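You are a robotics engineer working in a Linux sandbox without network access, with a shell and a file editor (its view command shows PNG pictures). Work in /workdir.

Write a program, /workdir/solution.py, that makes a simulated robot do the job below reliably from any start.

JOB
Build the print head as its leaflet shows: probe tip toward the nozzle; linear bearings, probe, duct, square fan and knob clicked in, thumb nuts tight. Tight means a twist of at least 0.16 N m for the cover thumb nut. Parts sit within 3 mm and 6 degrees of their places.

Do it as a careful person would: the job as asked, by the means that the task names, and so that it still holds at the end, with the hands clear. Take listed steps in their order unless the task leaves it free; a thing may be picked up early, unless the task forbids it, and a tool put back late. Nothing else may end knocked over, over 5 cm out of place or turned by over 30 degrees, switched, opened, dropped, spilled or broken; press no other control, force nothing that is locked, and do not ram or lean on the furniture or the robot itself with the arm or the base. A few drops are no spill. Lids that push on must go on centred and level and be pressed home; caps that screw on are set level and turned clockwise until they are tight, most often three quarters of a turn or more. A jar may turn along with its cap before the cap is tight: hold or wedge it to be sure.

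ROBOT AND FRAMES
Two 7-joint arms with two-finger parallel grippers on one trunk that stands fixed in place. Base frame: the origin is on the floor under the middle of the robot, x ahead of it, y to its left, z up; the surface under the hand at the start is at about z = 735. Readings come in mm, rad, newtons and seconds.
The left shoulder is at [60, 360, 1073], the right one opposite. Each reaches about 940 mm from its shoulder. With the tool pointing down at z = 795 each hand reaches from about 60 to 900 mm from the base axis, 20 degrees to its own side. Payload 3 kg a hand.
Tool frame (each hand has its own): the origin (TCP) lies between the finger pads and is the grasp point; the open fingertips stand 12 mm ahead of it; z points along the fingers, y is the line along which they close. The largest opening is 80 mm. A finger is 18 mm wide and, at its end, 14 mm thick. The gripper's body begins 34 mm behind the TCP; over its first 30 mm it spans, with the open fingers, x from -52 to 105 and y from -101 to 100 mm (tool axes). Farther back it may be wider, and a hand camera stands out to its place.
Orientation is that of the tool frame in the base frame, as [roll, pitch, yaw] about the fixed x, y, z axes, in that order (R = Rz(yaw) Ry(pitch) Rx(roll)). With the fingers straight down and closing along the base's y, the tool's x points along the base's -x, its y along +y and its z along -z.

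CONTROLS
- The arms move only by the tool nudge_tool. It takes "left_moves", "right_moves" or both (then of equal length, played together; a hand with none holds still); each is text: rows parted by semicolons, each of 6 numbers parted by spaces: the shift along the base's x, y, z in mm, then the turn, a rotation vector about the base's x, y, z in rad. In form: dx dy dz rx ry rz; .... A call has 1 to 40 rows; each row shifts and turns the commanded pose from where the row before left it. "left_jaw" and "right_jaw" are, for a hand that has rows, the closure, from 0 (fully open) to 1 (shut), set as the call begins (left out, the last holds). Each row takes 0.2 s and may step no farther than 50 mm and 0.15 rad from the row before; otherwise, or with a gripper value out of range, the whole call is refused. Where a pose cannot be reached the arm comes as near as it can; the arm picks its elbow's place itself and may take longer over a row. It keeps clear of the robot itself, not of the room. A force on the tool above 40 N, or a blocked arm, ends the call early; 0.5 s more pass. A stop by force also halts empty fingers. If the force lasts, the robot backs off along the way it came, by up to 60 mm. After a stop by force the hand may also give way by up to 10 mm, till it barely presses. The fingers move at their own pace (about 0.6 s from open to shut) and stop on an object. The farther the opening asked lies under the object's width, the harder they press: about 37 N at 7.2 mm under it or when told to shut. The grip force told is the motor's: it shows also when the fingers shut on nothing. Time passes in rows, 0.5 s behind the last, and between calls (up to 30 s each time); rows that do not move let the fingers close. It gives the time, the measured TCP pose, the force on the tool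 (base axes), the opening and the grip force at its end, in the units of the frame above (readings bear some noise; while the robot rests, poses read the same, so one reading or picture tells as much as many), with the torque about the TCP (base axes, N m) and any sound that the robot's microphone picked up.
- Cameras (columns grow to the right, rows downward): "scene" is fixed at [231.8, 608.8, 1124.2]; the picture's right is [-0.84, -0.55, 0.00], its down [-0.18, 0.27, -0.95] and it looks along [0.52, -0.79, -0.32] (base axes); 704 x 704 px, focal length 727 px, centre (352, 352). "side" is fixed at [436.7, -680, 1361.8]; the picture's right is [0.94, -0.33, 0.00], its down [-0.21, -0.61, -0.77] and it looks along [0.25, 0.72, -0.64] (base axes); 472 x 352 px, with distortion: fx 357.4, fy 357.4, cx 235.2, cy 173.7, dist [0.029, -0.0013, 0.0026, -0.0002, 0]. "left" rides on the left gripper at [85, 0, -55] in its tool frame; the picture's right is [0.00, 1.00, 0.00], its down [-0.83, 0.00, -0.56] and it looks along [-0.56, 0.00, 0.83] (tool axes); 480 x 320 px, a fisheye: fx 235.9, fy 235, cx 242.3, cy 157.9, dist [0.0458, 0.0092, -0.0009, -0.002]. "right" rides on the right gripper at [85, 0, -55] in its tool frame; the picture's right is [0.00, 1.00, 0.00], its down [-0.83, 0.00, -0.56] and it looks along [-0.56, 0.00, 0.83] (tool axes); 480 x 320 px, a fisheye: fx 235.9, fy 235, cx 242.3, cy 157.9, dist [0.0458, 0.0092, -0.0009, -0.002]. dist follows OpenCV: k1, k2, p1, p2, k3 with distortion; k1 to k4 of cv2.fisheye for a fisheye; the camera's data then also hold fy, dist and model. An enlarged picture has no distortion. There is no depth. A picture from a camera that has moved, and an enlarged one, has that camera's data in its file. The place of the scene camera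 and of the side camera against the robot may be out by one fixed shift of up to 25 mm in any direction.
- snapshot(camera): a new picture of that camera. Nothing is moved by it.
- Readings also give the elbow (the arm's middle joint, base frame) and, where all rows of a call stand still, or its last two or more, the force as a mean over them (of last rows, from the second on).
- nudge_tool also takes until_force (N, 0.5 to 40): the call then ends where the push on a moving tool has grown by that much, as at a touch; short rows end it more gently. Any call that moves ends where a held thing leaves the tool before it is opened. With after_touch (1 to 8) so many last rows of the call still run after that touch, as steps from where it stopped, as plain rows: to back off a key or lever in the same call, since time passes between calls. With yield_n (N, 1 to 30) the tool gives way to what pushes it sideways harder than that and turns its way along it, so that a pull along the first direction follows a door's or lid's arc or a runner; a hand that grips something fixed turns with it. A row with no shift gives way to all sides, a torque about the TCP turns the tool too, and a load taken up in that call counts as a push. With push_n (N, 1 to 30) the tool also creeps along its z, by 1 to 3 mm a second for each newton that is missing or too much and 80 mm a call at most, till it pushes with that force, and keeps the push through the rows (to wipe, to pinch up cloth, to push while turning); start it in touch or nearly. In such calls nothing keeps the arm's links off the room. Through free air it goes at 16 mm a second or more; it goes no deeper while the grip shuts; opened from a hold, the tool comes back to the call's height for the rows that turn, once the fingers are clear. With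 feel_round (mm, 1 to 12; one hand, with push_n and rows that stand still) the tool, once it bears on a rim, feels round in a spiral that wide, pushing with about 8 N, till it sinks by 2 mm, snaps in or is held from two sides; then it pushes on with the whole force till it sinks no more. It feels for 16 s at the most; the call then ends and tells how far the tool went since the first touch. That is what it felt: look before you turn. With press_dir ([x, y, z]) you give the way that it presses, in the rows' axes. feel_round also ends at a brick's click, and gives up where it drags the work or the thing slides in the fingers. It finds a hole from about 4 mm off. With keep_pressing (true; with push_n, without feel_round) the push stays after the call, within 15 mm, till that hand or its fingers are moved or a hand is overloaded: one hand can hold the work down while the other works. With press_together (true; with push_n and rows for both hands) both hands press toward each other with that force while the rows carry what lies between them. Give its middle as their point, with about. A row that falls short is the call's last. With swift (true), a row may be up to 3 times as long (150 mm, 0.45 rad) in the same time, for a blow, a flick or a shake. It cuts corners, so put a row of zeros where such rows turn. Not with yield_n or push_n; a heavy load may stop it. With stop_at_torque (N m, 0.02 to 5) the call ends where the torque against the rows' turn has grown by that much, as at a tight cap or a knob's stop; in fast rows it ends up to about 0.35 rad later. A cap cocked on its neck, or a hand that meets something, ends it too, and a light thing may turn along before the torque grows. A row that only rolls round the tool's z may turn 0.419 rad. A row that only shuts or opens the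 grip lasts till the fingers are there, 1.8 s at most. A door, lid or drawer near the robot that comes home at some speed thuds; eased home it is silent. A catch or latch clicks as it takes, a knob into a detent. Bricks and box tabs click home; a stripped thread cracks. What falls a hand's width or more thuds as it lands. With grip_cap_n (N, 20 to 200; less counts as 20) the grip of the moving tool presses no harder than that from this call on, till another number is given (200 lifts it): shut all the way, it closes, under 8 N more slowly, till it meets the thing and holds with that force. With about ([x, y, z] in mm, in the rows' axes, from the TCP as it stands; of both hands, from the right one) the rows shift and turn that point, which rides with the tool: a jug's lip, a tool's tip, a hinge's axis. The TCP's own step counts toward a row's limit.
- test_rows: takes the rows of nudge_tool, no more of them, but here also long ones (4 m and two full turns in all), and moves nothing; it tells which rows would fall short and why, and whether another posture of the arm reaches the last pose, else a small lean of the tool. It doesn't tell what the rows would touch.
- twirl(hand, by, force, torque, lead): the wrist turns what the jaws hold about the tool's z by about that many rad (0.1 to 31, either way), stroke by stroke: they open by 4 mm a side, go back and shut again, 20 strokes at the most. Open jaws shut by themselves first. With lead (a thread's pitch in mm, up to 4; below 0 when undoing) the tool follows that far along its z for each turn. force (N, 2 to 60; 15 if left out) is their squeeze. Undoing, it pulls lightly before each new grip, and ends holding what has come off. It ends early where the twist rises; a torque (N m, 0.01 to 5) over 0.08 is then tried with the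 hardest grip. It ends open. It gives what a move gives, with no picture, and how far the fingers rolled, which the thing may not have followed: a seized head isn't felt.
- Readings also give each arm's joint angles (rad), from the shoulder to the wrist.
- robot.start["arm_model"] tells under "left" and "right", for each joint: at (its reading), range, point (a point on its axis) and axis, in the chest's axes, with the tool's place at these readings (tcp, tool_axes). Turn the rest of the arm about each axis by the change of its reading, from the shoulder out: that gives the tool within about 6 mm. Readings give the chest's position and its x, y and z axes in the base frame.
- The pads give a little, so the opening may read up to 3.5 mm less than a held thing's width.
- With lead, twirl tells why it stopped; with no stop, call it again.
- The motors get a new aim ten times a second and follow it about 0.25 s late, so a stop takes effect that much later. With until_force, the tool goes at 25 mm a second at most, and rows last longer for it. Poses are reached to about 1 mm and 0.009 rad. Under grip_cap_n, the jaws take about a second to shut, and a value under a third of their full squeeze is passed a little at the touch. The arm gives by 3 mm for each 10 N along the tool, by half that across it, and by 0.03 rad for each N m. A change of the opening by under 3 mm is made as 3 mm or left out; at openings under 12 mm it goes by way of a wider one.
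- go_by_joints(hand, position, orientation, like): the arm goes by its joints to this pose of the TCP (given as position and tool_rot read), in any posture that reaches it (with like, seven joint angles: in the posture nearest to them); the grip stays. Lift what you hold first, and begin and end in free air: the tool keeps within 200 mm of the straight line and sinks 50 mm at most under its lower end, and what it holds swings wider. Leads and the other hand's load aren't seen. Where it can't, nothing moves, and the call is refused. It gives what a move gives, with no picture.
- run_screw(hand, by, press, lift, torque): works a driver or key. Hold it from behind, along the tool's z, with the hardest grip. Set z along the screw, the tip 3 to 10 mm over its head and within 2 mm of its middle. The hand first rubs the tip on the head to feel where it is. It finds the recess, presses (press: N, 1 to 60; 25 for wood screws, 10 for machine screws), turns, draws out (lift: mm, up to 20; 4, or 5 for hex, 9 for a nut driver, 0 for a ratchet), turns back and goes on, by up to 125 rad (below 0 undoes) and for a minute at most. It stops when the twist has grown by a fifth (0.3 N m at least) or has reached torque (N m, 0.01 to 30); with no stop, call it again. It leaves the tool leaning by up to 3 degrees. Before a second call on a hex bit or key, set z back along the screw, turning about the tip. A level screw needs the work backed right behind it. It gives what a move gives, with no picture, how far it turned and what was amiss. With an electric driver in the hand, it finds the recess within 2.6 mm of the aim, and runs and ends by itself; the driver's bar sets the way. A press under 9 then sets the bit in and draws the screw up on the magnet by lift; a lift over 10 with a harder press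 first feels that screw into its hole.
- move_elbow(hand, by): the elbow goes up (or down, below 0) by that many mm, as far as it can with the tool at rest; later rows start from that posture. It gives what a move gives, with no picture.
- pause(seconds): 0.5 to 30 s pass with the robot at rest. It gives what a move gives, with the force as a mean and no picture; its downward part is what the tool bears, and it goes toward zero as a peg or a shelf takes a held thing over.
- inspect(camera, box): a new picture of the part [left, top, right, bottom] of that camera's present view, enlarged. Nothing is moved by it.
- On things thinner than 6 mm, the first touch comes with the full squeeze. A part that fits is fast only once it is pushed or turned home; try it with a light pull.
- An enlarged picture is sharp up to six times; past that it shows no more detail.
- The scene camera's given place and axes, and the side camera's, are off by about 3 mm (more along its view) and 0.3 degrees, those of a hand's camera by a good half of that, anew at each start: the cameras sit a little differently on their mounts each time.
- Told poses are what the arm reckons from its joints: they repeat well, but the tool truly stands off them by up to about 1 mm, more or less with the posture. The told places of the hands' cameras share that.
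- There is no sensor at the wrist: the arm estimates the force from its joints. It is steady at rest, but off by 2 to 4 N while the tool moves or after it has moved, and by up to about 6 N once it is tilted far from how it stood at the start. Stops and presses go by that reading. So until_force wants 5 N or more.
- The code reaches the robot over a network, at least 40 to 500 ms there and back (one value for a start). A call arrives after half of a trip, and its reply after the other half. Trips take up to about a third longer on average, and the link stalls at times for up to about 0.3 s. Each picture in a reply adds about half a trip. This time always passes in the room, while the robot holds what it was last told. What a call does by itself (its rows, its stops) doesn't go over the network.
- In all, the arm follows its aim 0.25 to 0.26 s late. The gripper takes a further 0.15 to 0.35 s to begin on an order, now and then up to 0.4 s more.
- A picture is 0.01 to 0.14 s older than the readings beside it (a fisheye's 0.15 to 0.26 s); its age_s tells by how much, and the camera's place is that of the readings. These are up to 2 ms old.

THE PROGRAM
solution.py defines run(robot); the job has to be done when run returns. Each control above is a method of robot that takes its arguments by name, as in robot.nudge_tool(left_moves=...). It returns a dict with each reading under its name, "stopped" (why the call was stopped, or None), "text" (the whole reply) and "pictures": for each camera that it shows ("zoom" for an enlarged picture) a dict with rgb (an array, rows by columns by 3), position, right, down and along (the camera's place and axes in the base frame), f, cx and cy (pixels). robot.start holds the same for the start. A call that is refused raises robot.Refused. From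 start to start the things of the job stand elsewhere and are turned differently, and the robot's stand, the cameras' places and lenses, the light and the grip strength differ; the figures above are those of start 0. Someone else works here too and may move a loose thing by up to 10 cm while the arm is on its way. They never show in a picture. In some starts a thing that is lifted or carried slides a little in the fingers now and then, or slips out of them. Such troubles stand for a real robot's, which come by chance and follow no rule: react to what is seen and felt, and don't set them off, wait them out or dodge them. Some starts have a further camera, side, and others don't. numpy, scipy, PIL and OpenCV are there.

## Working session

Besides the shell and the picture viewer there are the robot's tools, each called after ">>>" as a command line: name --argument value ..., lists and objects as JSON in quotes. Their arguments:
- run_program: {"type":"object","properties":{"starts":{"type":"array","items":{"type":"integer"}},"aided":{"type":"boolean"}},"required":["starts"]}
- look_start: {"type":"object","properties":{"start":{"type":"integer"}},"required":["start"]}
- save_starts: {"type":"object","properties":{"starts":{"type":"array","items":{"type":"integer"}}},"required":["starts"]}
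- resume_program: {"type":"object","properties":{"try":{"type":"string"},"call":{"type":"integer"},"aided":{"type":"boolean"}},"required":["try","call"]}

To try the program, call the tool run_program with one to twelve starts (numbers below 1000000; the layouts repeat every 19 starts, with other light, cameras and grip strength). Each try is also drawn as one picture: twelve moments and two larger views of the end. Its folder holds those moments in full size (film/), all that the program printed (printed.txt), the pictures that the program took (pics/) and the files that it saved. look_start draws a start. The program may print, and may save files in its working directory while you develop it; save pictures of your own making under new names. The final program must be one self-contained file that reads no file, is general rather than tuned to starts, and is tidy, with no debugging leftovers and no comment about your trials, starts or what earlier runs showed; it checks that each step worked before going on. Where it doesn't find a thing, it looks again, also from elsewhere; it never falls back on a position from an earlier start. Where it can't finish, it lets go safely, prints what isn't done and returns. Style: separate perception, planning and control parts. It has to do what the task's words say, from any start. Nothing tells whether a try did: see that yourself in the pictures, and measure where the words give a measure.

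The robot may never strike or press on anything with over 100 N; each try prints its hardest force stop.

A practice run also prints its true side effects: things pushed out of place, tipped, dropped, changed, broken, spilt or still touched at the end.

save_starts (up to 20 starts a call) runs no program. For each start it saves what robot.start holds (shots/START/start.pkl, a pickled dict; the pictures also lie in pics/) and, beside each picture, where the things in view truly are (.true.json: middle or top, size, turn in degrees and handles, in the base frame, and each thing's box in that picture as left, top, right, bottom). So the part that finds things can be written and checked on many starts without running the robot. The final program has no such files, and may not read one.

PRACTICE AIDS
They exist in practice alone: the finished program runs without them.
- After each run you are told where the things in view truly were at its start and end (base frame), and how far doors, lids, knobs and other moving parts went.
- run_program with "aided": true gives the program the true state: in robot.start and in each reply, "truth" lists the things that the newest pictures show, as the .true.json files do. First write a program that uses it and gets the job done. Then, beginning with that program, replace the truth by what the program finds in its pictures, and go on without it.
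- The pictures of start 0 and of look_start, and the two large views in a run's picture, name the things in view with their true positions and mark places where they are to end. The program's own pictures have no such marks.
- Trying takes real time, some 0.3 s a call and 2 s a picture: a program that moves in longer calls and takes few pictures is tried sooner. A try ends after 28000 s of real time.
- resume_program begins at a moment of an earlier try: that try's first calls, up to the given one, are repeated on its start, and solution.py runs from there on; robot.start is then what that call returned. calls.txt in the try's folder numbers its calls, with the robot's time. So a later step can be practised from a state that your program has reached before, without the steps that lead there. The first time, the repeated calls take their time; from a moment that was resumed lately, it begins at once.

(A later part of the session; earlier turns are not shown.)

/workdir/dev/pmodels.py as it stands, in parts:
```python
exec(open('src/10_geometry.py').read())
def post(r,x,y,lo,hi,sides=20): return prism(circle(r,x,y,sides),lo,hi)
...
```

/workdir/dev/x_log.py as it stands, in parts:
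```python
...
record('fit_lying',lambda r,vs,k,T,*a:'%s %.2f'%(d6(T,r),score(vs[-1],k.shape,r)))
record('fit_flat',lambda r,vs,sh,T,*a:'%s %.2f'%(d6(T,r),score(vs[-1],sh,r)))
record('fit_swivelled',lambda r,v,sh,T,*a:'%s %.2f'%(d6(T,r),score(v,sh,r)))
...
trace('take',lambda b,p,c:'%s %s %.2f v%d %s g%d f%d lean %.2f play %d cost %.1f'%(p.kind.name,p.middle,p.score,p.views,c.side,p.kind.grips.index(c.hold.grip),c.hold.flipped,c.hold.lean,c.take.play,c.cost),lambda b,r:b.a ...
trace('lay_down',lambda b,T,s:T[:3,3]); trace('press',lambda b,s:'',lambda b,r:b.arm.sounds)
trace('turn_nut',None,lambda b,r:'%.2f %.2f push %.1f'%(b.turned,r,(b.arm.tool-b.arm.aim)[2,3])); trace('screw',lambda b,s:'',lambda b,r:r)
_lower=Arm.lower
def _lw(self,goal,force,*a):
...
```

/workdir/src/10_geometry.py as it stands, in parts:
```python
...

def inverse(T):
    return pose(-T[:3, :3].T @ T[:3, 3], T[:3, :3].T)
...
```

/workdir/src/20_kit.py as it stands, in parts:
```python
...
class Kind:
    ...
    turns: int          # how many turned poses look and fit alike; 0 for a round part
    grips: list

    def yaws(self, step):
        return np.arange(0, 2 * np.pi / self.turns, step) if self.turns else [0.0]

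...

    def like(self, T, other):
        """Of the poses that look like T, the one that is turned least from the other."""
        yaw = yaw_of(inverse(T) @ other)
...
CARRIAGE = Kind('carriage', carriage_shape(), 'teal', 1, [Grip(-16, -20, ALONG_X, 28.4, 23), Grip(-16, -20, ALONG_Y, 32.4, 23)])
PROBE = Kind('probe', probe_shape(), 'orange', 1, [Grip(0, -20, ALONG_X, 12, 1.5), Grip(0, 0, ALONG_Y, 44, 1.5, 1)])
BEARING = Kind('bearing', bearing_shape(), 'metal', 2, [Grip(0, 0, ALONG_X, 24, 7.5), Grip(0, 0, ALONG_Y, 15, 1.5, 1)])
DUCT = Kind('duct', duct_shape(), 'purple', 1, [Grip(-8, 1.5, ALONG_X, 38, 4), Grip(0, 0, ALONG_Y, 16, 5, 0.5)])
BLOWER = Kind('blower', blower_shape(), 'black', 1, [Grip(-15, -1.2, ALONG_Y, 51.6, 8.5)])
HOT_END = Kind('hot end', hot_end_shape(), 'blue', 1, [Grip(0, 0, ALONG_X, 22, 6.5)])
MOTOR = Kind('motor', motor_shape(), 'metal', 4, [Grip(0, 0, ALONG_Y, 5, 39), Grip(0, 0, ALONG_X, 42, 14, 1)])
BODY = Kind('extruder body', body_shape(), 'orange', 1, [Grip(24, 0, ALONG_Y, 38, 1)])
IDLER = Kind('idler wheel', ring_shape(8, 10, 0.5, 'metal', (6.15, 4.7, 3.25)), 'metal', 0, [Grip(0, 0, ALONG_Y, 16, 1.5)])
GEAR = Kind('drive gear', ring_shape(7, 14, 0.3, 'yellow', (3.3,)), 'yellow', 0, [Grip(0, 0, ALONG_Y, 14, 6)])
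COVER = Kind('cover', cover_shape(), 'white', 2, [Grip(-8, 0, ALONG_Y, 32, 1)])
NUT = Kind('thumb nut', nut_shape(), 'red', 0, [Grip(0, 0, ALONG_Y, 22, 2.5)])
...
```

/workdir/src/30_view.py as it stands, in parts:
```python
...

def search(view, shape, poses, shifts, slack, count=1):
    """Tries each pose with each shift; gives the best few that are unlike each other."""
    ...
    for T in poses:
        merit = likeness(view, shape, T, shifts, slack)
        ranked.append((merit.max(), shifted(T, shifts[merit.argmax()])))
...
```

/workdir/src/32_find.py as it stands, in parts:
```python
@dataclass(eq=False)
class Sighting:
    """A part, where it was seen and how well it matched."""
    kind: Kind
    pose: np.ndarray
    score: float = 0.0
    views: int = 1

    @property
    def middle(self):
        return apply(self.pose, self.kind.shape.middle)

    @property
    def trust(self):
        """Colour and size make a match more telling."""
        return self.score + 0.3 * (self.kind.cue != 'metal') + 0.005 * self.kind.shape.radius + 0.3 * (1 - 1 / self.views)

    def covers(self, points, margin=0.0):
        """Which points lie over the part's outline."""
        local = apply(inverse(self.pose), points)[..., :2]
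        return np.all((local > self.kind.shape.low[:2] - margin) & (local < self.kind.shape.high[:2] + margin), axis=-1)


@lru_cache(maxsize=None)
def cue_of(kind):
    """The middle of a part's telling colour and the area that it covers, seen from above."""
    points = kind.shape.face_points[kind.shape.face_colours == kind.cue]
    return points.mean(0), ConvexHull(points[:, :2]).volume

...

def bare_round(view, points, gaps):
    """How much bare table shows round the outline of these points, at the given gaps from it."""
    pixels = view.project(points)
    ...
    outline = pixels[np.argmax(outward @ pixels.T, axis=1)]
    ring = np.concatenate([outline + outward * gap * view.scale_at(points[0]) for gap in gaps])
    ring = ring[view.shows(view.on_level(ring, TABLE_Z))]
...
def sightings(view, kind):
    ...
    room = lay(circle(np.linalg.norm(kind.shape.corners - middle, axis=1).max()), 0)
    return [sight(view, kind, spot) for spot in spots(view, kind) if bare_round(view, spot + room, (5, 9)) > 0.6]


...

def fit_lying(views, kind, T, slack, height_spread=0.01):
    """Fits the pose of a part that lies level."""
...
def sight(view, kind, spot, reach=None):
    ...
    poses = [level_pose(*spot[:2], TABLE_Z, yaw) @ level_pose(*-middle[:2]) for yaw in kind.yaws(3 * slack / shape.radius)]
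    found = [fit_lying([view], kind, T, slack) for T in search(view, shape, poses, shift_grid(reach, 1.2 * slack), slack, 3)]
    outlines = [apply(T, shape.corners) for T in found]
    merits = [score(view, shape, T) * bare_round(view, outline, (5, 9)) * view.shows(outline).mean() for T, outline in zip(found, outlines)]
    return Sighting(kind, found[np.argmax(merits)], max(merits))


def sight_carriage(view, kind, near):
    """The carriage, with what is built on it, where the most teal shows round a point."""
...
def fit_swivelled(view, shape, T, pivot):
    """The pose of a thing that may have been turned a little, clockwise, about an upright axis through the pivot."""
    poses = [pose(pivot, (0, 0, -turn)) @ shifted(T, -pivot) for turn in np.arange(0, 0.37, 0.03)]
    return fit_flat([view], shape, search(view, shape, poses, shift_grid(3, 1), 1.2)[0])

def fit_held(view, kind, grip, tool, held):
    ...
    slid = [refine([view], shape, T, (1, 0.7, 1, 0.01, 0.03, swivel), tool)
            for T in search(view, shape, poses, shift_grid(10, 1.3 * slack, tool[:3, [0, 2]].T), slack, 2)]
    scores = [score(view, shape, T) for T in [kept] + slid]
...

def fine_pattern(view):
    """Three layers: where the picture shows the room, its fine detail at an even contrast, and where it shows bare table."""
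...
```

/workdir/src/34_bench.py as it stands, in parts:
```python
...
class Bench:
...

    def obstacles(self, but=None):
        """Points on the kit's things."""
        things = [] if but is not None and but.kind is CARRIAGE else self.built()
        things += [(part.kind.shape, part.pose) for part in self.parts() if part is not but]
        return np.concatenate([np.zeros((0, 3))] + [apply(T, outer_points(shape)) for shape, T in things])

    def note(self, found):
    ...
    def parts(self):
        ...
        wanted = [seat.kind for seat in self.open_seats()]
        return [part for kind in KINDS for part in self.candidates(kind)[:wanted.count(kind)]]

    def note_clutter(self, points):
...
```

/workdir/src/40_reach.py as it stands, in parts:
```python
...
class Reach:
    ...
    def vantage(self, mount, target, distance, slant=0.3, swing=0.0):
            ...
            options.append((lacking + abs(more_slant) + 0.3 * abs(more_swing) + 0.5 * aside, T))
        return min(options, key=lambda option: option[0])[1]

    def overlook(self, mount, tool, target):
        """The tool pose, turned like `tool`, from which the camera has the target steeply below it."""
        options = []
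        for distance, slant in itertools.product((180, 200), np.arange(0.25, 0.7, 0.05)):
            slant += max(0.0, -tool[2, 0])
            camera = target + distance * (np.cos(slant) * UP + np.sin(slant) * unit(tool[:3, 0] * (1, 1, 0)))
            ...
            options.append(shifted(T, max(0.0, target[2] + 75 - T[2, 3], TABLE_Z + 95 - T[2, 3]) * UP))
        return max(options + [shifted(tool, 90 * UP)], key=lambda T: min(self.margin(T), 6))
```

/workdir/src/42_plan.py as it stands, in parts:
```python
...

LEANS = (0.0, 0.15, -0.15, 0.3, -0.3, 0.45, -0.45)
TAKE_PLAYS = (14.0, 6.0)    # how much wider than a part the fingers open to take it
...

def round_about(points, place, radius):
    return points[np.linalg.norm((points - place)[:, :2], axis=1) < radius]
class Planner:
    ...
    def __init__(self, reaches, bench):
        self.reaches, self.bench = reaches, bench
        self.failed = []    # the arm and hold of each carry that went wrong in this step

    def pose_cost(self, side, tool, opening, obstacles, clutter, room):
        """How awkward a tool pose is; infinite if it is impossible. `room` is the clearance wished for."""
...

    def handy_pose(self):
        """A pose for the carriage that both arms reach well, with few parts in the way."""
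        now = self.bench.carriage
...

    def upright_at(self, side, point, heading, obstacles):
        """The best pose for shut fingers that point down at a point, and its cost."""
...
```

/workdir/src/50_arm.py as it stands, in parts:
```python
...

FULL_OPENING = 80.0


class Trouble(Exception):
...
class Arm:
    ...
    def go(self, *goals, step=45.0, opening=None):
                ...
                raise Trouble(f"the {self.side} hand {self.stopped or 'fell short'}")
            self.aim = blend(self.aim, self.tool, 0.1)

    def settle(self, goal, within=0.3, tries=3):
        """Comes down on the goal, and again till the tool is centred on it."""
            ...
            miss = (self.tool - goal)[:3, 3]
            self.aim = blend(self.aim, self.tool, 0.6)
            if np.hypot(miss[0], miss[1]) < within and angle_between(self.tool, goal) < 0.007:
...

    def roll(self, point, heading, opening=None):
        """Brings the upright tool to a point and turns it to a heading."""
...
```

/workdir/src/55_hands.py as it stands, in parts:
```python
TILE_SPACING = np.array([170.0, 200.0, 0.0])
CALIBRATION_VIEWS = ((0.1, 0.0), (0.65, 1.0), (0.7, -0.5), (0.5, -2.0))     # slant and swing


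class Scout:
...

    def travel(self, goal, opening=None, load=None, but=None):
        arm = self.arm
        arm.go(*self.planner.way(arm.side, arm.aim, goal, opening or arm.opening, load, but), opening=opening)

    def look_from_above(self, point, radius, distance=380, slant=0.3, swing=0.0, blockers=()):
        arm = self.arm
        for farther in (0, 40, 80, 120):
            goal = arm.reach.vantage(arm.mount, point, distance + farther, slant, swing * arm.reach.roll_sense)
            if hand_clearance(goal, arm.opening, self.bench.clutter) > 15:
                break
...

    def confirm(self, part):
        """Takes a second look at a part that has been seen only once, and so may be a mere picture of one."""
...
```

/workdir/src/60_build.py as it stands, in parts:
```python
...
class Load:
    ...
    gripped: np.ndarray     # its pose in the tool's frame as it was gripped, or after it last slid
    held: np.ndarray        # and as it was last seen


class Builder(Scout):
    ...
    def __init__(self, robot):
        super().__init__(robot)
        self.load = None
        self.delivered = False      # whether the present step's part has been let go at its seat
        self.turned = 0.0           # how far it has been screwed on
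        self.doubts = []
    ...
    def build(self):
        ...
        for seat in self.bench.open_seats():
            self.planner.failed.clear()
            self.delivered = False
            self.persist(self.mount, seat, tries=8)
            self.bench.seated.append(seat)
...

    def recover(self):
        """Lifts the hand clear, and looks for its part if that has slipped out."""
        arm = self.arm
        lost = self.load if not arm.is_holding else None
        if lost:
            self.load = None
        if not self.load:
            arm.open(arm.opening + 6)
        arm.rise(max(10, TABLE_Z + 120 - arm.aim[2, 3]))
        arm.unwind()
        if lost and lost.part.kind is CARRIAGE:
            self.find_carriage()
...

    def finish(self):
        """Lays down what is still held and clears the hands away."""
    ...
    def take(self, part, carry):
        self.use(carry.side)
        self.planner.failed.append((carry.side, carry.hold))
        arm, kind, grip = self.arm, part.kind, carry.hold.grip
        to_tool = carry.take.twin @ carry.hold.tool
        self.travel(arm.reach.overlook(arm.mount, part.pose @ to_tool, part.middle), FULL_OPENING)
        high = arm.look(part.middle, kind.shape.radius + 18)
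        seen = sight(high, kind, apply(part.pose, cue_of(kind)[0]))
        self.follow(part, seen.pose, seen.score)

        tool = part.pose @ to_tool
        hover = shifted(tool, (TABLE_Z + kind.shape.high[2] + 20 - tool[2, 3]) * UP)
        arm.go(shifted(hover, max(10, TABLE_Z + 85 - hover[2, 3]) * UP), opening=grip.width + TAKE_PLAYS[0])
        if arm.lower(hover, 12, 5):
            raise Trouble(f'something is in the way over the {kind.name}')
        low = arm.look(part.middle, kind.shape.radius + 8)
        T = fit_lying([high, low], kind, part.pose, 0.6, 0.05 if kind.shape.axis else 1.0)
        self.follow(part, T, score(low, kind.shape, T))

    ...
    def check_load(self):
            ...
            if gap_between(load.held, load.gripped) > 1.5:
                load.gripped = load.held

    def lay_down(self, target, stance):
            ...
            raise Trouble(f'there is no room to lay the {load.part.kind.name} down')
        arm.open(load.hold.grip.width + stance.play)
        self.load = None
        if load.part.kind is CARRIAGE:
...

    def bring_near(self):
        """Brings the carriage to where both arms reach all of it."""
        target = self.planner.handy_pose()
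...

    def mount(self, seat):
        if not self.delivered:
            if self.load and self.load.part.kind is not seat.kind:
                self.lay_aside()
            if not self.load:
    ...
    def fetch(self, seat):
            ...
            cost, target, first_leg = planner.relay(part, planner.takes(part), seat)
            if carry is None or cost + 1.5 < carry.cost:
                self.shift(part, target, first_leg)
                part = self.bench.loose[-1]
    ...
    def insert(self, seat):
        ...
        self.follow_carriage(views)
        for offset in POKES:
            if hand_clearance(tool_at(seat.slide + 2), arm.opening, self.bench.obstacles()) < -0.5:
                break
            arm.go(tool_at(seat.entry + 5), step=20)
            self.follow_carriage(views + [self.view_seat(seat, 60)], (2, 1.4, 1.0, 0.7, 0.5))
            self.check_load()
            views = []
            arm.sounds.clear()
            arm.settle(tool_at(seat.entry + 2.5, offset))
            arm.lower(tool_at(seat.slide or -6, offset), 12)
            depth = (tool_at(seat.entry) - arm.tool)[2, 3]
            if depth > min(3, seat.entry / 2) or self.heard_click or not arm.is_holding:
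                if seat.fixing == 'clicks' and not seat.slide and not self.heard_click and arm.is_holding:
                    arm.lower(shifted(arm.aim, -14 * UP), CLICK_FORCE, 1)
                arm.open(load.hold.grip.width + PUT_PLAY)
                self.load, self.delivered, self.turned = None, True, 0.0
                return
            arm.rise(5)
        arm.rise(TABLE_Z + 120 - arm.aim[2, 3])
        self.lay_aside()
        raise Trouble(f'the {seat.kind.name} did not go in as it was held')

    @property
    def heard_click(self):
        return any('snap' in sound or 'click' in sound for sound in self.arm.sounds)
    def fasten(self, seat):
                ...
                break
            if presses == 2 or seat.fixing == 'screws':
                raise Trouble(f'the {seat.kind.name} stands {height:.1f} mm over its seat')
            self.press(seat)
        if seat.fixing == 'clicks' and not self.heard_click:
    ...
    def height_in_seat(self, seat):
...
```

View /workdir/pics/a.png

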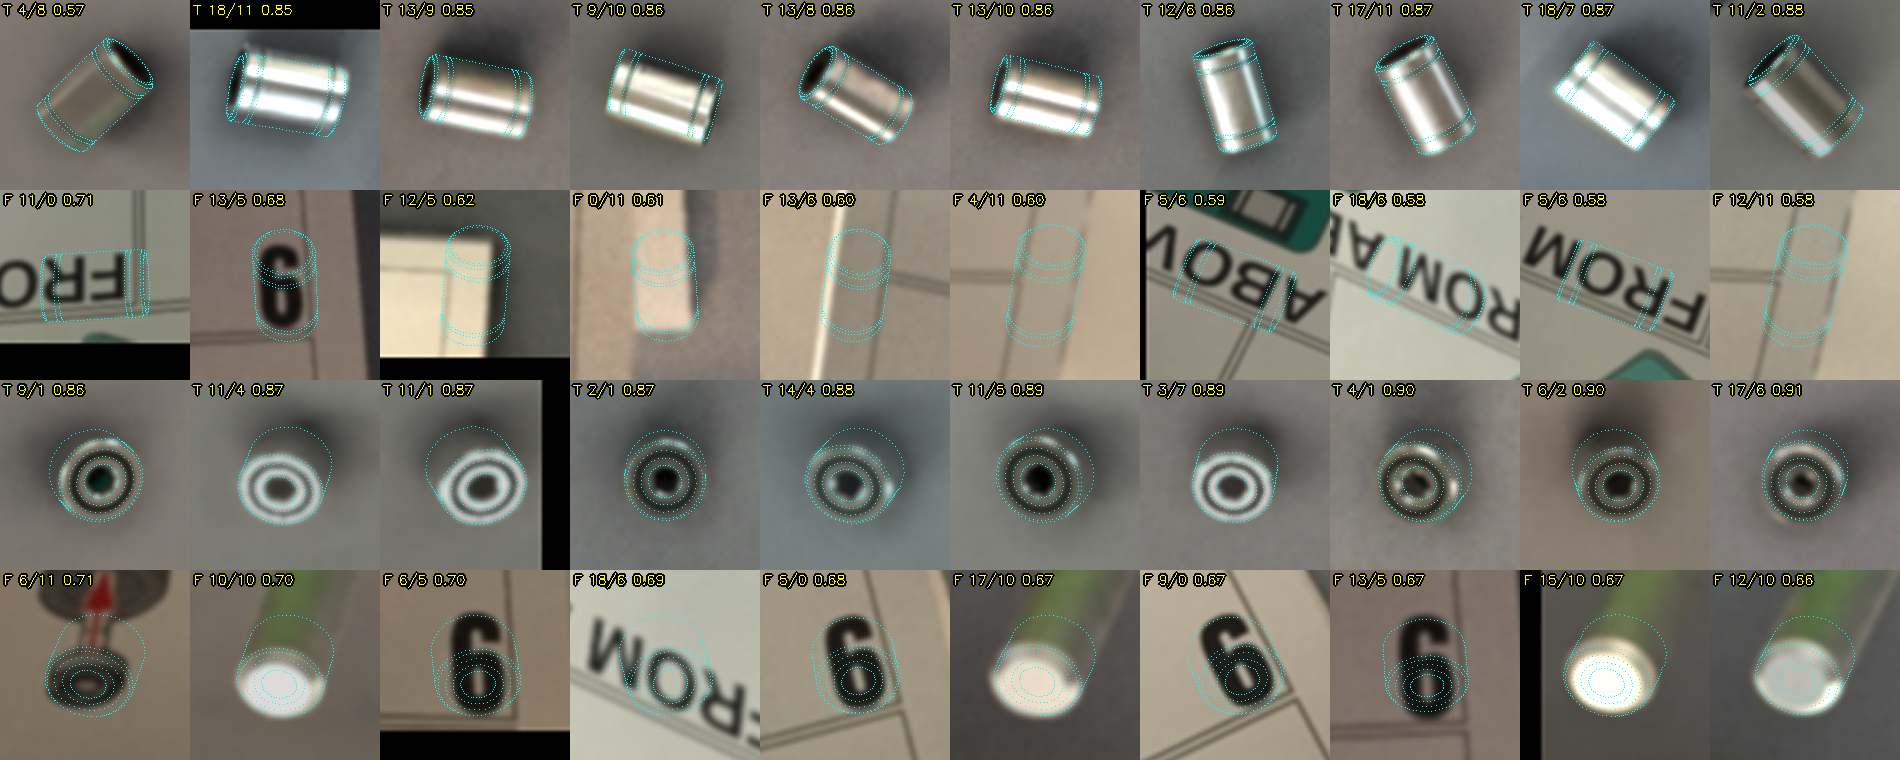

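```bash
cd /workdir/dev && cp -r ../src ../src_025
python3 - <<'E'
from ed import *
# ---------- kit
sub('src/20_kit.py','''    grips: list

''','''    grips: list
    reversible: bool = False    # whether it is the same upside down

''','''    def like(self, T, other):
''','''    def tumbles(self, step):
        """Turns that cover all the ways in which the part may lie after a fall."""
        tilts = np.linspace(0, np.pi, 2 * round(np.pi / 2 / step) + 1)
        spread = [(tilt, step / max(np.sin(tilt), 0.01)) for tilt in tilts]
        if self.shape.axis:
            across = np.cross(UP, self.shape.axis)
            return [level_pose(yaw=yaw) @ pose(turn=(tilt - np.pi / 2) * across) for tilt, wide in spread for yaw in self.yaws(wide)]
        return [level_pose(yaw=swing) @ pose(turn=(tilt, 0, 0)) @ level_pose(yaw=yaw)
                for tilt, wide in spread for swing in np.arange(0, 2 * np.pi, wide) for yaw in self.yaws(step)]

    def righted(self, T):
        """Of the poses that look like T, the most upright one."""
        axis, turns = (self.shape.axis, 72) if self.shape.axis else ((1, 0, 0), 1 + self.reversible)
        return min((T @ turned_about(self.shape.middle, np.multiply(axis, 2 * np.pi * k / turns)) for k in range(turns)), key=tilt_of)

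    def like(self, T, other):
''',"[Grip(0, -20, ALONG_X, 12, 1.5), Grip(0, 0, ALONG_Y, 44, 1.5, 1)])","\n             [Grip(0, -19.3, ALONG_X, 12, 1), Grip(0, 0, ALONG_Y, 44, 1, 1), Grip(0, 0, ALONG_X, 12, 1), Grip(0, 19.3, ALONG_X, 12, 1, 1)])",
"'orange', 1, \n","'orange', 1,\n",
"[Grip(0, 0, ALONG_X, 22, 6.5)])","[Grip(0, 0, ALONG_X, 22, 6.5), Grip(0, -13, ALONG_Y, 52, 3, 6)])",
"[Grip(-15, -1.2, ALONG_Y, 51.6, 8.5)])","[Grip(-15, -1.2, ALONG_Y, 51.6, 8.5), Grip(0, 0, ALONG_X, 46, 3, 1)])",
"[Grip(24, 0, ALONG_Y, 38, 1)])","[Grip(24, 0, ALONG_Y, 38, 1), Grip(-30, 0, ALONG_Y, 38, 1, 6)])",
"[Grip(0, 0, ALONG_Y, 16, 1.5)])","[Grip(0, 0, ALONG_Y, 16, 1.5)], True)","[Grip(0, 0, ALONG_Y, 14, 6)])","[Grip(0, 0, ALONG_Y, 14, 6)], True)",
"[Grip(-8, 0, ALONG_Y, 32, 1)])","[Grip(-8, 0, ALONG_Y, 32, 1), Grip(30, 0, ALONG_Y, 32, 1, 6)], True)")
sub('src/10_geometry.py','''def inverse(T):''','''def turned_about(point, turn):
    return pose(point, turn) @ pose(-point)


def inverse(T):''')
# ---------- perception
sub('src/30_view.py','def search(view, shape','def search(views, shape','merit = likeness(view, shape, T, shifts, slack)','merit = sum(likeness(view, shape, T, shifts, slack) for view in views)')
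sub('src/32_find.py','for T in search(view, shape, poses, shift_grid(reach','for T in search([view], shape, poses, shift_grid(reach','shape, search(view, shape, poses','shape, search([view], shape, poses','for T in search(view, shape, poses, shift_grid(10','for T in search([view], shape, poses, shift_grid(10',
'[pose(pivot, (0, 0, -turn)) @ shifted(T, -pivot) for','[turned_about(pivot, -turn * UP) @ T for',
'''    return [sight(view, kind, spot) for spot in spots(view, kind) if bare_round(view, spot + room, (5, 9)) > 0.6]
''','''    found = [sight(view, kind, spot) for spot in spots(view, kind) if bare_round(view, spot + room) > 0.6]
    for part in found:
        outline = apply(part.pose, kind.shape.corners)
        part.score *= bare_round(view, outline) * view.shows(outline).mean()
    return found
''','''    outlines = [apply(T, shape.corners) for T in found]
    merits = [score(view, shape, T) * bare_round(view, outline, (5, 9)) * view.shows(outline).mean() for T, outline in zip(found, outlines)]
    return Sighting(kind, found[np.argmax(merits)], max(merits))
''','''    best = max(found, key=lambda T: score(view, shape, T) * bare_round(view, apply(T, shape.corners)))
    return Sighting(kind, best, score(view, shape, best))
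''','''def bare_round(view, points, gaps):
    """How much bare table shows round the outline of these points, at the given gaps from it."""''','''def bare_round(view, points):
    """How much bare table shows round the outline of these points."""''','for gap in gaps])','for gap in (5, 9)])',
'''    def covers(self, points''','''    @property
    def is_sure(self):
        """Whether it has been seen well, and from two sides, so that it is no mere picture of a part."""
        return self.views > 1 and self.score > (0.72 if self.kind.cue == 'metal' else 0.6 if self.kind.cue == 'white' else 0.45)

    @property
    def cue_spot(self):
        return apply(self.pose, cue_of(self.kind)[0])

    def covers(self, points''',
'''def fine_pattern(view):''','''def strange_spots(views, kind, known, place, count=4):
    """Points round a place at which all views show a part's colour where none of the known things has it."""
    grid = np.array([shift_grid(130, 3) + (*place[:2], TABLE_Z + height) for height in np.arange(4, 76, 3)])
    alike = ('metal', 'black', 'white') if kind.cue in ('metal', 'black', 'white') else (kind.cue,)
    merit = np.ones(grid.shape[:2])
    for view in views:
        cue = view.colours[kind.cue].copy()
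        for points in (apply(T, points) for shape, T in known for points, colour in shape.solids if colour in alike):
            cv2.fillConvexPoly(cue, cv2.convexHull(np.int32(view.project(points))), 0)
        cue = cv2.erode(cue, np.ones((7, 7))) * view.relief if kind.cue == 'metal' else cv2.morphologyEx(cue, cv2.MORPH_OPEN, np.ones((5, 5)))
        blobs = cv2.GaussianBlur(cue, (0, 0), 0.6 * np.sqrt(cue_of(kind)[1] / np.pi) * view.scale_at(grid[0].mean(0)))
        merit *= sample(np.pad(blobs, 1), view.project(grid) + 1) + 0.03
    found = []
    while len(found) < count and merit.max() > 0.09 ** len(views):
        found.append(grid.reshape(-1, 3)[merit.argmax()])
        merit[np.linalg.norm(grid - found[-1], axis=2) < kind.shape.radius + 10] = 0
    return found


def sight_fallen(views, kind, spot):
    """The best pose, however tilted, for a part whose telling colour is at `spot`. The upright is held a little likelier."""
    shape, (middle, _) = kind.shape, cue_of(kind)
    cube = np.array(list(itertools.product(range(-2, 3), repeat=3)))
    poses = [pose(spot) @ turn @ pose(-middle) for turn in kind.tumbles(0.4)]
    for step, count in ((0.4, 24), (0.2, 12), (0.1, 8)):
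        slack = 0.4 + step * shape.radius / 6
        best = search(views, shape, poses, 1.5 * slack * cube, slack, count)
        poses = [T @ turned_about(shape.middle, turn * step / 3) for T in best for turn in cube[np.abs(cube).max(1) < 2]]
    fits = [kind.righted(refine(views, shape, T, (2, 2, 2, 0.1, 0.1, 0.1), pose(apply(T, shape.middle)))) for T in best]
    found = [Sighting(kind, T, np.mean(sorted(score(view, shape, T) for view in views)[1:]), len(views)) for T in fits]
    return max(found, key=lambda part: part.score + 0.05 * part.pose[2, 2])


def fine_pattern(view):''')
sub('src/34_bench.py','''        things = [] if but is not None and but.kind is CARRIAGE else self.built()
        things += [(part.kind.shape, part.pose) for part in self.parts() if part is not but]
        return np.concatenate([np.zeros((0, 3))] + [apply(T, outer_points(shape)) for shape, T in things])
''','''        return np.concatenate([np.zeros((0, 3))] + [apply(T, outer_points(shape)) for shape, T in self.things(but)])
''','''    def obstacles(self, but=None):
''','''    def things(self, but=None):
        built = [] if but is not None and but.kind is CARRIAGE else self.built()
        return built + [(part.kind.shape, part.pose) for part in self.parts() if part is not but]

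    def obstacles(self, but=None):
''','''        return [part for kind in KINDS for part in self.candidates(kind)[:wanted.count(kind)]]
''','''        return [part for kind in KINDS for part in self.candidates(kind)[:wanted.count(kind)] if part.trust > 0.8]
''')
# ---------- planning
sub('src/40_reach.py','''        return min(options, key=lambda option: option[0])[1]

    def overlook(self, mount, tool, target):
        """The tool pose, turned like `tool`, from which the camera has the target steeply below it."""
        options = []
        for distance, slant in itertools.product((180, 200), np.arange(0.25, 0.7, 0.05)):
''','''        best = min(options, key=lambda option: option[0])[1]
        inward = unit((self.shoulder - best[:3, 3]) * (1, 1, 0))
        return max((shifted(best, pull * inward) for pull in range(0, 300, 20)), key=lambda T: min(self.margin(T), 15))

    def overlooks(self, mount, tool, target):
        """Tool poses in reach, turned like `tool`, from which the camera has the target steeply below it; the best first."""
        options = []
        for distance, slant in itertools.product((180, 200, 240, 280), np.arange(0.25, 0.7, 0.05)):
''','''        return max(options + [shifted(tool, 90 * UP)], key=lambda T: min(self.margin(T), 6))
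''','''        return [T for T in options if self.margin(T) > 6] + [shifted(tool, 90 * UP)]
''')
sub('src/42_plan.py','''def round_about(points''','''@dataclass
class Rescue:
    """How one arm takes a part that lies awkwardly, and how it holds it to lay it down as upright as it can."""
    side: str
    take: np.ndarray
    opening: float
    held: np.ndarray
    put: np.ndarray     # the tool's pose for laying the part down round the origin
    cost: float


def lowest_of_hand(tool):
    return apply(tool, np.r_[hand_shape(40).corners, HAND_CAMERA.corners])[:, 2].min()


def righting(kind, held):
    """The tool pose that lays a held part down most nearly upright, round the origin, and the tilt that is left."""
    options = []
    for lean in np.arange(-0.6, 1.3, 0.05):
        tool = tool_pose((0, 0, 0), 0.0, lean)
        corners = apply(tool @ held, kind.shape.corners)
        tool = shifted(tool, -np.append(corners.mean(0)[:2], corners[:, 2].min()))
        drop = max(0.0, -lowest_of_hand(tool))
        options.append((kind.tilt(tool @ held) + 0.1 * abs(lean) + (drop / 8) ** 2, shifted(tool, drop * UP)))
    return min(options, key=lambda option: option[0])[::-1]


def round_about(points''','''    def handy_pose(self):
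''','''    def rescues(self, part, grip, heading, obstacles, clutter):
        """The ways to take a part by one grip, with fingers that close level at a heading and so squeeze it into line."""
        closing = tool_pose((0, 0, 0), heading)[:3, 1]
        poses = [part.pose @ twin for twin in part.kind.twins]
        axes = [(T @ level_pose(yaw=grip.closing))[:3, 0] for T in poses]
        fits = np.abs(np.dot(axes, closing))
        for k in np.flatnonzero(fits > max(0.8, fits.max() - 1e-6))[:2 if grip.x else 1]:
            skew = np.cross(axes[k], closing) * np.sign(axes[k] @ closing)
            centre = apply(poses[k], (grip.x, grip.y, grip.tips + 4))
            for side, lean in itertools.product(self.reaches, (0.0, -0.2, 0.3, -0.4, 0.55, 0.8)):
                for bite, play in itertools.product((7, 3, 0), TAKE_PLAYS):
                    tool = tool_pose(centre, heading, lean) @ pose((0, 0, bite - 12))
                    opening = min(grip.width + 18 * np.linalg.norm(skew) + play, FULL_OPENING)
                    cost = self.pose_cost(side, tool, opening, obstacles, clutter, 4.0) if lowest_of_hand(tool) > TABLE_Z else np.inf
                    if cost < np.inf:
                        held = inverse(tool) @ turned_about(centre, skew) @ poses[k]
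                        put, tilt = righting(part.kind, held)
                        cost += 6 * skew @ skew + 3 * tilt + 0.5 * abs(lean) + (7 - bite) ** 2 / 30
                        cost += sum(gap_between(tool, T) < 8 and angle_between(tool, T) < 0.4 for T in self.rescued)
                        yield Rescue(side, tool, opening, held, put, cost)

    def rescue(self, part):
        """The best way to take a part that lies awkwardly, and the tool pose that lays it on a free place."""
        others = self.bench.obstacles(but=part)
        own = apply(part.pose, np.r_[part.kind.shape.corners, part.kind.shape.face_points])
        near = [round_about(points, part.middle, 200) for points in (np.r_[others, own], self.bench.clutter)]
        ways = [way for grip in part.kind.grips for heading in np.arange(24) * np.pi / 12 for way in self.rescues(part, grip, heading, *near)]
        best = min(ways, key=lambda way: way.cost, default=None)
        places = self.free_places(part, lambda place: 2 * self.stretch(place) + np.linalg.norm(place - part.middle) / 400)
        if not ways or not places:
            return None, None
        puts = [level_pose(*place, heading) @ best.put for place in places for heading in np.arange(12) * np.pi / 6]
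        return best, min(puts, key=lambda T: self.pose_cost(best.side, shifted(T, 3 * UP), best.opening, others, self.bench.clutter, 12.0))

    def overlook(self, side, mount, tool, target):
        """Where to look down on a target from, clear of what stands round it."""
        return max(self.reaches[side].overlooks(mount, tool, target), key=lambda T: hand_clearance(T, FULL_OPENING, self.bench.clutter))

    def handy_pose(self):
''','''        self.failed = []    # the arm and hold of each carry that went wrong in this step
''','''        self.failed = []    # the arm and hold of each carry that went wrong in this step
        self.rescued = []   # the tool poses with which a rescue has been tried
''','''LEANS = (''','''FULL_OPENING = 80.0
LEANS = (''')
sub('src/20_kit.py','''    def righted(self, T):
''','''    def tilt(self, T):
        """How far a pose is from lying as it should."""
        if self.shape.axis:
            return abs(np.arcsin(np.clip(T[2, :3] @ self.shape.axis, -1, 1)))
        return min(tilt_of(T), np.pi - tilt_of(T)) if self.reversible else tilt_of(T)

    def righted(self, T):
''')
# ---------- control
sub('src/50_arm.py','FULL_OPENING = 80.0\n\n','','''            self.aim = blend(self.aim, self.tool, 0.1)

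''','''            self.trim(0.1)

    def trim(self, share):
        """Makes the next moves make up for a share of the present miss."""
        self.aim = blend(self.aim, self.tool, share)

''','self.aim = blend(self.aim, self.tool, 0.6)','self.trim(0.6)','''    def roll(self''','''    def release(self, opening):
        """Lets go, and opens farther while the fingers have hold of something wider."""
        self.nudge([shifted(self.aim, UP)], opening)
        while self.is_holding and self.opening > opening and opening < FULL_OPENING:
            opening += 5
            self.open(opening)

    def roll(self''')
between('src/55_hands.py','    def travel(','    def look_from_above','''    def travel(self, goal, opening=None, load=None, but=None):
        """Moves over the things on the table to a goal, slowly where that leads near to something tall."""
        arm = self.arm
        goals = self.planner.way(arm.side, arm.aim, goal, opening or arm.opening, load, but)
        tall = self.bench.clutter[self.bench.clutter[:, 2] > TABLE_Z + 25]
        cramped = any(hand_clearance(T, FULL_OPENING, tall, 30.0) < 30 for T in goals)
        arm.go(*goals, step=15.0 if cramped else 45.0, opening=opening)

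''')
between('src/55_hands.py','    def confirm(',None,'''    def hunt(self, kind, place):
        """Looks from three sides for a part that has fallen near a place."""
        place = np.array([*place[:2], TABLE_Z + 15])
        self.use_nearest(place)
        self.find_carriage()

        def views_of(point, radius):
            return [self.look_from_above(point, radius, 330, slant, swing, self.bench.built()) for slant, swing in THREE_SIDES]

        found = []
        for spot in strange_spots(views_of(place, 130), kind, self.bench.things(), place):
            found.append(sight_fallen(views_of(spot, 2 * kind.shape.radius + 5), kind, spot))
            if found[-1].is_sure and found[-1].score > 0.65:
                break
        return max((part for part in found if part.score > LIKELY), key=lambda part: part.score, default=None)

    def confirm(self, part):
        """Takes a closer look at a part that is not yet sure."""
        self.use_nearest(part.middle)
        again = sight(self.look_from_above(part.middle, part.kind.shape.radius + 40, slant=0.1), part.kind, part.cue_spot)
        again.views += np.linalg.norm(again.middle - part.middle) < 4
        self.bench.loose.remove(part)
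        if again.is_sure:
            self.bench.note([again])
        else:
            around = sightings(self.arm.look(part.middle, 140, self.bench.built()), part.kind)
            self.bench.note([found for found in around if found.trust > 0.8 and not part.covers(found.middle)])

    def locate(self, kind):
        """A sure sighting of a loose part of this kind."""
        for search_again in (False, True, True):
            if search_again:
                self.survey({seat.kind for seat in self.bench.open_seats()})
            for _ in range(6):
                parts = [part for part in self.bench.candidates(kind) if part.trust > (0.6 if search_again else 0.8)]
                if not parts:
                    break
                if parts[0].is_sure:
                    return parts[0]
                self.confirm(parts[0])
        raise Trouble(f'no {kind.name} was found')


''')
sub('src/55_hands.py','''# slant and swing
''','''# slant and swing
THREE_SIDES = ((0.6, 0.9), (0.6, -1.2), (-0.15, 0.0))
''')
sub('src/60_build.py','''    held: np.ndarray        # and as it was last seen
''','''    held: np.ndarray        # and as it was last seen
    slid: bool = False
''','''        self.load = None
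        self.delivered = False      #''','''        self.load = None
        self.lost = None            # a part that has fallen, and about where
        self.delivered = False      #''','tries=8)','tries=14)')
between('src/60_build.py','    def recover(self)','    def finish','''    def recover(self):
        """Lifts the hand clear, and notes where its part has fallen if that has slipped out."""
        arm = self.arm
        if self.load and not arm.is_holding:
            self.load, self.lost = None, Sighting(self.load.part.kind, arm.tool @ self.load.held)
        if not self.load:
            arm.release(min(arm.opening + 6, FULL_OPENING))
        arm.rise(TABLE_Z + 120 - arm.aim[2, 3])
        arm.unwind()

''')
sub('src/60_build.py','''        self.planner.failed.append((carry.side, carry.hold))
        arm, kind''','''        arm, kind''','''        self.travel(arm.reach.overlook(arm.mount, part.pose @ to_tool, part.middle), FULL_OPENING)
''','''        self.travel(self.planner.overlook(arm.side, arm.mount, part.pose @ to_tool, part.middle), FULL_OPENING)
''','''        seen = sight(high, kind, apply(part.pose, cue_of(kind)[0]))
        self.follow(part, seen.pose, seen.score)

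''','''        seen = sight(high, kind, part.cue_spot)
        self.follow(part, seen.pose, seen.score)

        self.planner.failed.append((carry.side, carry.hold))
''','''        arm.go(shifted(hover, max(10, TABLE_Z + 85 - hover[2, 3]) * UP), opening=grip.width + TAKE_PLAYS[0])
''','''        arm.go(shifted(hover, max(10, TABLE_Z + 85 - hover[2, 3]) * UP), step=15, opening=grip.width + TAKE_PLAYS[0])
''','''        low = arm.look(part.middle, kind.shape.radius + 8)
        T = fit_lying([high, low], kind, part.pose, 0.6, 0.05 if kind.shape.axis else 1.0)
''','''        arm.trim(0.8)
        low = arm.look(part.middle, kind.shape.radius + 8)
        T = fit_closely(high, low, kind, part.pose)
''','''                load.gripped = load.held
''','''                load.gripped, load.slid = load.held, True
''','''        arm.open(load.hold.grip.width + stance.play)
''','''        arm.release(load.hold.grip.width + stance.play)
''','''    def bring_near(self):
''','''    def rescue(self, part):
        """Takes a part that lies tilted or cramped as best it can, and lays it on a free place."""
        way, put = self.planner.rescue(part)
        if way is None:
            raise Trouble(f'the fingers cannot get at the {part.kind.name}')
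        self.use(way.side)
        self.planner.rescued.append(way.take)
        self.bench.loose = [other for other in self.bench.loose if other is not part]
        arm, self.lost = self.arm, part
        self.travel(shifted(way.take, (TABLE_Z + 115 - way.take[2, 3]) * UP), way.opening)
        arm.trim(0.5)
        arm.lower(way.take, 8, 3)
        arm.open(0)
        if not arm.is_holding:
            raise Trouble(f'the fingers missed the {part.kind.name}')
        arm.rise(25, 3)
        self.travel(shifted(put, 25 * UP), load=apply(way.held, part.kind.shape.corners))
        self.lost = Sighting(part.kind, put @ way.held)
        arm.lower(shifted(put, -12 * UP), 7, 2)
        arm.release(way.opening + 10)
        arm.rise(TABLE_Z + 115 - arm.aim[2, 3])

    def retrieve(self, seat):
        """Finds the part that has fallen, and sees that it lies properly on the table unless it is in its seat."""
        for _ in range(4):
            part = self.find_carriage() if self.lost.kind is CARRIAGE else self.hunt(self.lost.kind, self.lost.middle)
            if part is None:
                break
            if part.kind is seat.kind and self.seat_error(part, seat) < (1.8 if self.delivered else seat.entry - 1):
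                self.lost, self.delivered = None, True
                return
            if tilt_of(part.pose) < 0.15 and part.pose[2, 3] < TABLE_Z + 3:
                self.bench.loose.append(Sighting(part.kind, level_pose(*part.pose[:2, 3], TABLE_Z, yaw_of(part.pose)), 1.0, views=2))
                break
            self.rescue(part)
        self.lost, self.delivered = None, False

    def bring_near(self):
''','''    def mount(self, seat):
''','''    def mount(self, seat):
        if self.lost:
            self.retrieve(seat)
''','''            if carry is None or cost + 1.5 < carry.cost:
''','''            if min(cost, carry.cost if carry else np.inf) > 5 + 20 * len(planner.rescued):
                self.rescue(part)
                raise Trouble(f'the {seat.kind.name} lay too cramped to be held properly')
            if carry is None or cost + 1.5 < carry.cost:
''','''            self.planner.failed.clear()
''','''            self.planner.failed.clear()
            self.planner.rescued.clear()
''')
between('src/60_build.py','''        for offset in POKES:
''','''    @property
    def heard_click''','''        for offset in POKES:
            free_depth = seat.entry - self.planner.lowest_free(tool_at, np.arange(seat.slide, seat.entry + 1, 0.5), arm.opening)
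            if free_depth < 2.5 or (load.slid and len(self.planner.failed) < 4):
                break
            arm.go(tool_at(seat.entry + 5), step=20)
            self.follow_carriage(views + [self.view_seat(seat, 60)], (2, 1.4, 1.0, 0.7, 0.5))
            self.check_load()
            views = []
            arm.sounds.clear()
            arm.settle(tool_at(seat.entry + 2.5, offset))
            arm.lower(tool_at(seat.slide or -6, offset), 12)
            depth = (tool_at(seat.entry) - arm.tool)[2, 3]
            if depth > min(3, 0.55 * free_depth) or self.heard_click or not arm.is_holding:
                if seat.fixing == 'clicks' and not seat.slide and not self.heard_click and arm.is_holding:
                    arm.lower(shifted(arm.aim, -20 * UP), CLICK_FORCE, 1)
                arm.release(load.hold.grip.width + PUT_PLAY)
                self.load, self.delivered, self.turned = None, True, 0.0
                return
            arm.rise(5)
        arm.rise(TABLE_Z + 120 - arm.aim[2, 3])
        self.lay_aside()
        raise Trouble(f"the {seat.kind.name} {'slid in the fingers' if load.slid else 'did not go in as it was held'}")

''')
sub('src/42_plan.py','''    def upright_at(self''','''    def lowest_free(self, tool_at, heights, opening):
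        """The first of the heights at which the hand, at tool_at(height), is clear of the kit's things."""
        obstacles = self.bench.obstacles()
        return next((height for height in heights if hand_clearance(tool_at(height), opening, obstacles) > -0.3), heights[-1])

    def upright_at(self''')
sub('src/60_build.py','''            if presses == 2 or seat.fixing == 'screws':
                raise Trouble(f'the {seat.kind.name} stands {height:.1f} mm over its seat')
''','''            if seat.fixing == 'screws' and height < seat.entry + 2:
                raise Trouble(f'the {seat.kind.name} stands {height:.1f} mm over its seat')
            if presses == 2 or height > seat.entry + 2:
                self.lost = Sighting(seat.kind, self.bench.carriage @ seat.pose)
                raise Trouble(f'the {seat.kind.name} is not in its seat')
''','''        """How far the part still stands over its seat. It is in trouble if it is not there at all."""
''','')
between('src/60_build.py','''        target = bench.carriage @ seat.pose
        part = fit_seated''','    def press(','''        return self.seat_error(fit_seated([view], seat.kind, bench.carriage @ seat.pose), seat)

    def seat_error(self, part, seat):
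        """How far a part stands over a seat; infinite if it is not in line with it."""
        target = self.bench.carriage @ seat.pose
        error = inverse(target) @ part.kind.like(part.pose, target)
        in_line = part.score > LIKELY - 0.07 and np.hypot(*error[:2, 3]) < 2.6 and abs(yaw_of(error)) < 0.09 and tilt_of(error) < 0.15
        return error[2, 3] if in_line else np.inf

''')
sub('src/32_find.py','''def sight_carriage(''','''def fit_closely(high, low, kind, T):
    """Fits a lying part, which the high view shows at T, to a close view from the side as well."""
    T = search([low], kind.shape, [T], shift_grid(2.4, 0.3), 0.3)[0]
    return fit_lying([high, low], kind, T, 0.5, 0.5 if kind.shape.axis else 1.0)


def sight_carriage(''')
sub('dev/x_log.py',"record('fit_flat',","""record('fit_closely',lambda r,h,l,k,T:'%s %.2f %.2f'%(d6(T,r),score(h,k.shape,r),score(l,k.shape,r)))
record('strange_spots',lambda r,*a:str(r))
record('sight_fallen',lambda r,vs,k,sp:'%s %.2f %s tilt %.0f'%(k.name,r.score,r.middle,np.degrees(tilt_of(r.pose))))
record('fit_flat',""","trace('lay_down',","trace('rescue',lambda b,p:p.kind.name,lambda b,r:'')\ntrace('lay_down',",
"_lower=Arm.lower","""_resc=Planner.rescue
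def _rs(self,part):
    LOG.append((SPY.n,'rescue',plain([part,self.bench]),None)); w,put=_resc(self,part)
    if w: say('way',w.side,w.take[:3,3],'lean %.2f open %.0f cost %.1f tilt after %.0f'%(-w.take[2,0],w.opening,w.cost,np.degrees(part.kind.tilt(put@w.held))),put[:3,3])
    return w,put
Planner.rescue=_rs
_lower=Arm.lower""")
E
./build.sh dev/x_log.py; cat > t22.py <<'E'
# old close fit vs fit_closely
from replay import *
from multiprocessing import Pool
def job(name):
    r=Run(name); out=[]
    for e in r.find('fit_lying'):
        (vs,k,T,*_),old=r.un(e[2]),e[3]
        new=fit_closely(*vs,k,T)
        out.append((name,e[0],k.name,[score(v,k.shape,P) for P in (old,new) for v in vs],(inverse(old)@new)[:3,3],new[2,3]-735))
    return out
R=sum(Pool(2).map(job,[os.path.basename(d) for d in glob.glob('/workdir/runs/02[35]_start*')]),[])
S=np.array([r[3] for r in R]); print(len(R),S.mean(0),S.min(0))
for r in R:
    if np.abs(r[4]).max()>0.4 or r[3][3]<0.55: print(*r[:3],np.array(r[3]),r[4],'z %.1f'%r[5])
E
python3 t22.py
```

```text
116 [0.87 0.79 0.8  0.87] [0. 0. 0. 0.]
023_start14 133 bearing [0.97 0.8  0.95 0.75] [-0.01 -0.29 -1.24] z -1.4
023_start14 155 duct [0.97 0.64 0.73 0.97] [ 0.76 -0.02 -0.04] z 0.1
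023_start14 218 hot end [0.95 0.72 0.64 0.93] [ 1.24  0.01 -0.02] z -0.8
023_start14 242 motor [0.99 0.68 0.88 0.95] [-0.66  0.04  0.02] z -0.0
023_start14 309 drive gear [0.89 0.27 0.45 0.87] [-1.58 -1.2  -2.49] z -2.3
023_start14 351 cover [0.97 0.99 0.97 0.98] [ 0.46  0.01 -0.2 ] z -0.2
023_start0 73 bearing [0.74 0.48 0.53 0.92] [ 0.5  -0.03 -0.01] z 0.1
023_start0 120 probe [0.51 0.   0.24 0.  ] [-1.59  1.04  0.46] z 0.5
023_start0 133 probe [0.94 0.55 0.84 0.68] [ 0.72 -0.45  1.28] z 1.3
023_start0 161 bearing [0.43 0.55 0.39 0.63] [-0.14 -0.52 -0.45] z -0.6
023_start0 186 bearing [0.86 0.72 0.83 0.67] [-0.04  0.25 -0.72] z -0.9
023_start0 247 blower [0.79 0.22 0.27 0.64] [-1.6   2.13 -0.01] z -0.2
023_start0 276 blower [0.84 0.69 0.57 0.83] [ 0.98 -0.05 -0.37] z 0.1
023_start0 303 hot end [0.83 0.69 0.79 0.81] [-0.02 -0.07 -1.48] z -0.6
023_start0 336 motor [0.99 0.89 0.97 0.98] [-0.03 -0.46 -0.11] z 0.6
023_start0 363 extruder body [0.87 0.6  0.57 0.87] [1.89 0.12 0.23] z -0.6
023_start0 386 idler wheel [0.93 0.55 0.59 0.99] [-2.01  1.02  0.04] z -0.1
023_start0 409 drive gear [0.84 0.84 0.56 0.86] [-0.64 -0.9   0.72] z -0.1
023_start0 439 cover [0.94 0.95 0.93 0.94] [ 0.4  -0.   -0.08] z -0.1
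025_start8 339 hot end [0.93 0.76 0.93 0.91] [ 0.13  0.55 -1.63] z -1.2
025_start1 71 probe [0.88 0.75 0.88 0.94] [-0.5   0.01 -0.22] z -0.2
025_start1 100 bearing [0.99 0.92 0.99 0.99] [-0.04  0.21 -0.72] z -0.8
025_start1 123 bearing [0.9  0.99 0.99 0.98] [ 0.04 -0.72 -0.66] z -0.8
025_start1 195 hot end [0.85 0.71 0.93 0.91] [-0.01 -1.99 -0.78] z -1.5
025_start1 309 motor [0.98 0.96 0.87 0.97] [-0.04  0.82  1.14] z -0.1
025_start1 355 idler wheel [0.99 0.69 0.84 1.  ] [ 0.8  -1.11 -0.11] z 0.2
025_start1 376 drive gear [0.79 0.72 0.48 0.92] [ 0.54  0.45 -0.49] z 0.4
025_start1 407 cover [0.97 0.88 0.96 0.93] [ 0.02 -0.45 -0.06] z 0.2
025_start2 71 probe [0.95 0.57 0.7  0.84] [ 0.08 -1.2   0.2 ] z 0.1
025_start5 73 probe [0.94 0.74 0.9  0.95] [ 0.18 -0.2  -0.91] z -1.0
025_start5 101 bearing [0.94 0.52 0.65 0.97] [-0.57 -0.13 -0.19] z -0.4
025_start6 141 bearing [0.   0.11 0.   0.14] [ 0.31 -2.1   0.56] z 0.6
025_start7 230 motor [0.98 0.78 0.96 0.95] [ 0.54  0.   -0.03] z -0.0
025_start7 251 extruder body [0.93 0.82 0.77 0.91] [-0.91 -0.02  0.42] z -0.2
025_start7 319 cover [0.97 0.96 0.93 0.97] [-0.58 -0.07  0.28] z 0.4
025_start13 72 square fan [0.75 0.65 0.32 0.77] [-1.53 -0.6   1.08] z -0.1
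025_start13 121 probe [0.93 0.48 0.55 0.9 ] [-0.7   0.11  0.67] z 0.7
025_start3 97 bearing [0.87 0.76 0.86 0.9 ] [ 0.02  0.81 -0.17] z -0.3
025_start3 186 bearing [0.96 0.52 0.68 0.96] [-0.53 -0.07 -0.14] z -0.3
025_start3 236 blower [0.84 0.54 0.84 0.54] [-0.01 -0.    0.03] z -0.1
023_start4 69 probe [0.95 0.57 0.53 0.93] [-0.03  0.98 -0.11] z -0.2
023_start4 96 bearing [0.96 0.54 0.53 0.98] [ 1.17  0.48 -0.78] z -1.0
023_start4 120 bearing [0.96 0.98 0.97 0.97] [-0.02  0.33 -0.54] z -1.0
023_start4 193 hot end [0.96 0.78 0.79 0.89] [-0.62  0.09 -0.14] z 0.1
023_start4 214 motor [0.94 0.85 0.85 0.89] [ 0.83 -0.08  0.89] z -0.5
023_start4 238 extruder body [0.89 0.78 0.62 0.93] [1.36 0.01 0.02] z -0.8
023_start4 260 idler wheel [0.97 0.59 0.72 0.96] [-0.66  0.17 -0.08] z -0.3
023_start4 292 drive gear [0.86 0.5  0.51 0.95] [0.77 0.5  0.53] z -0.3
```

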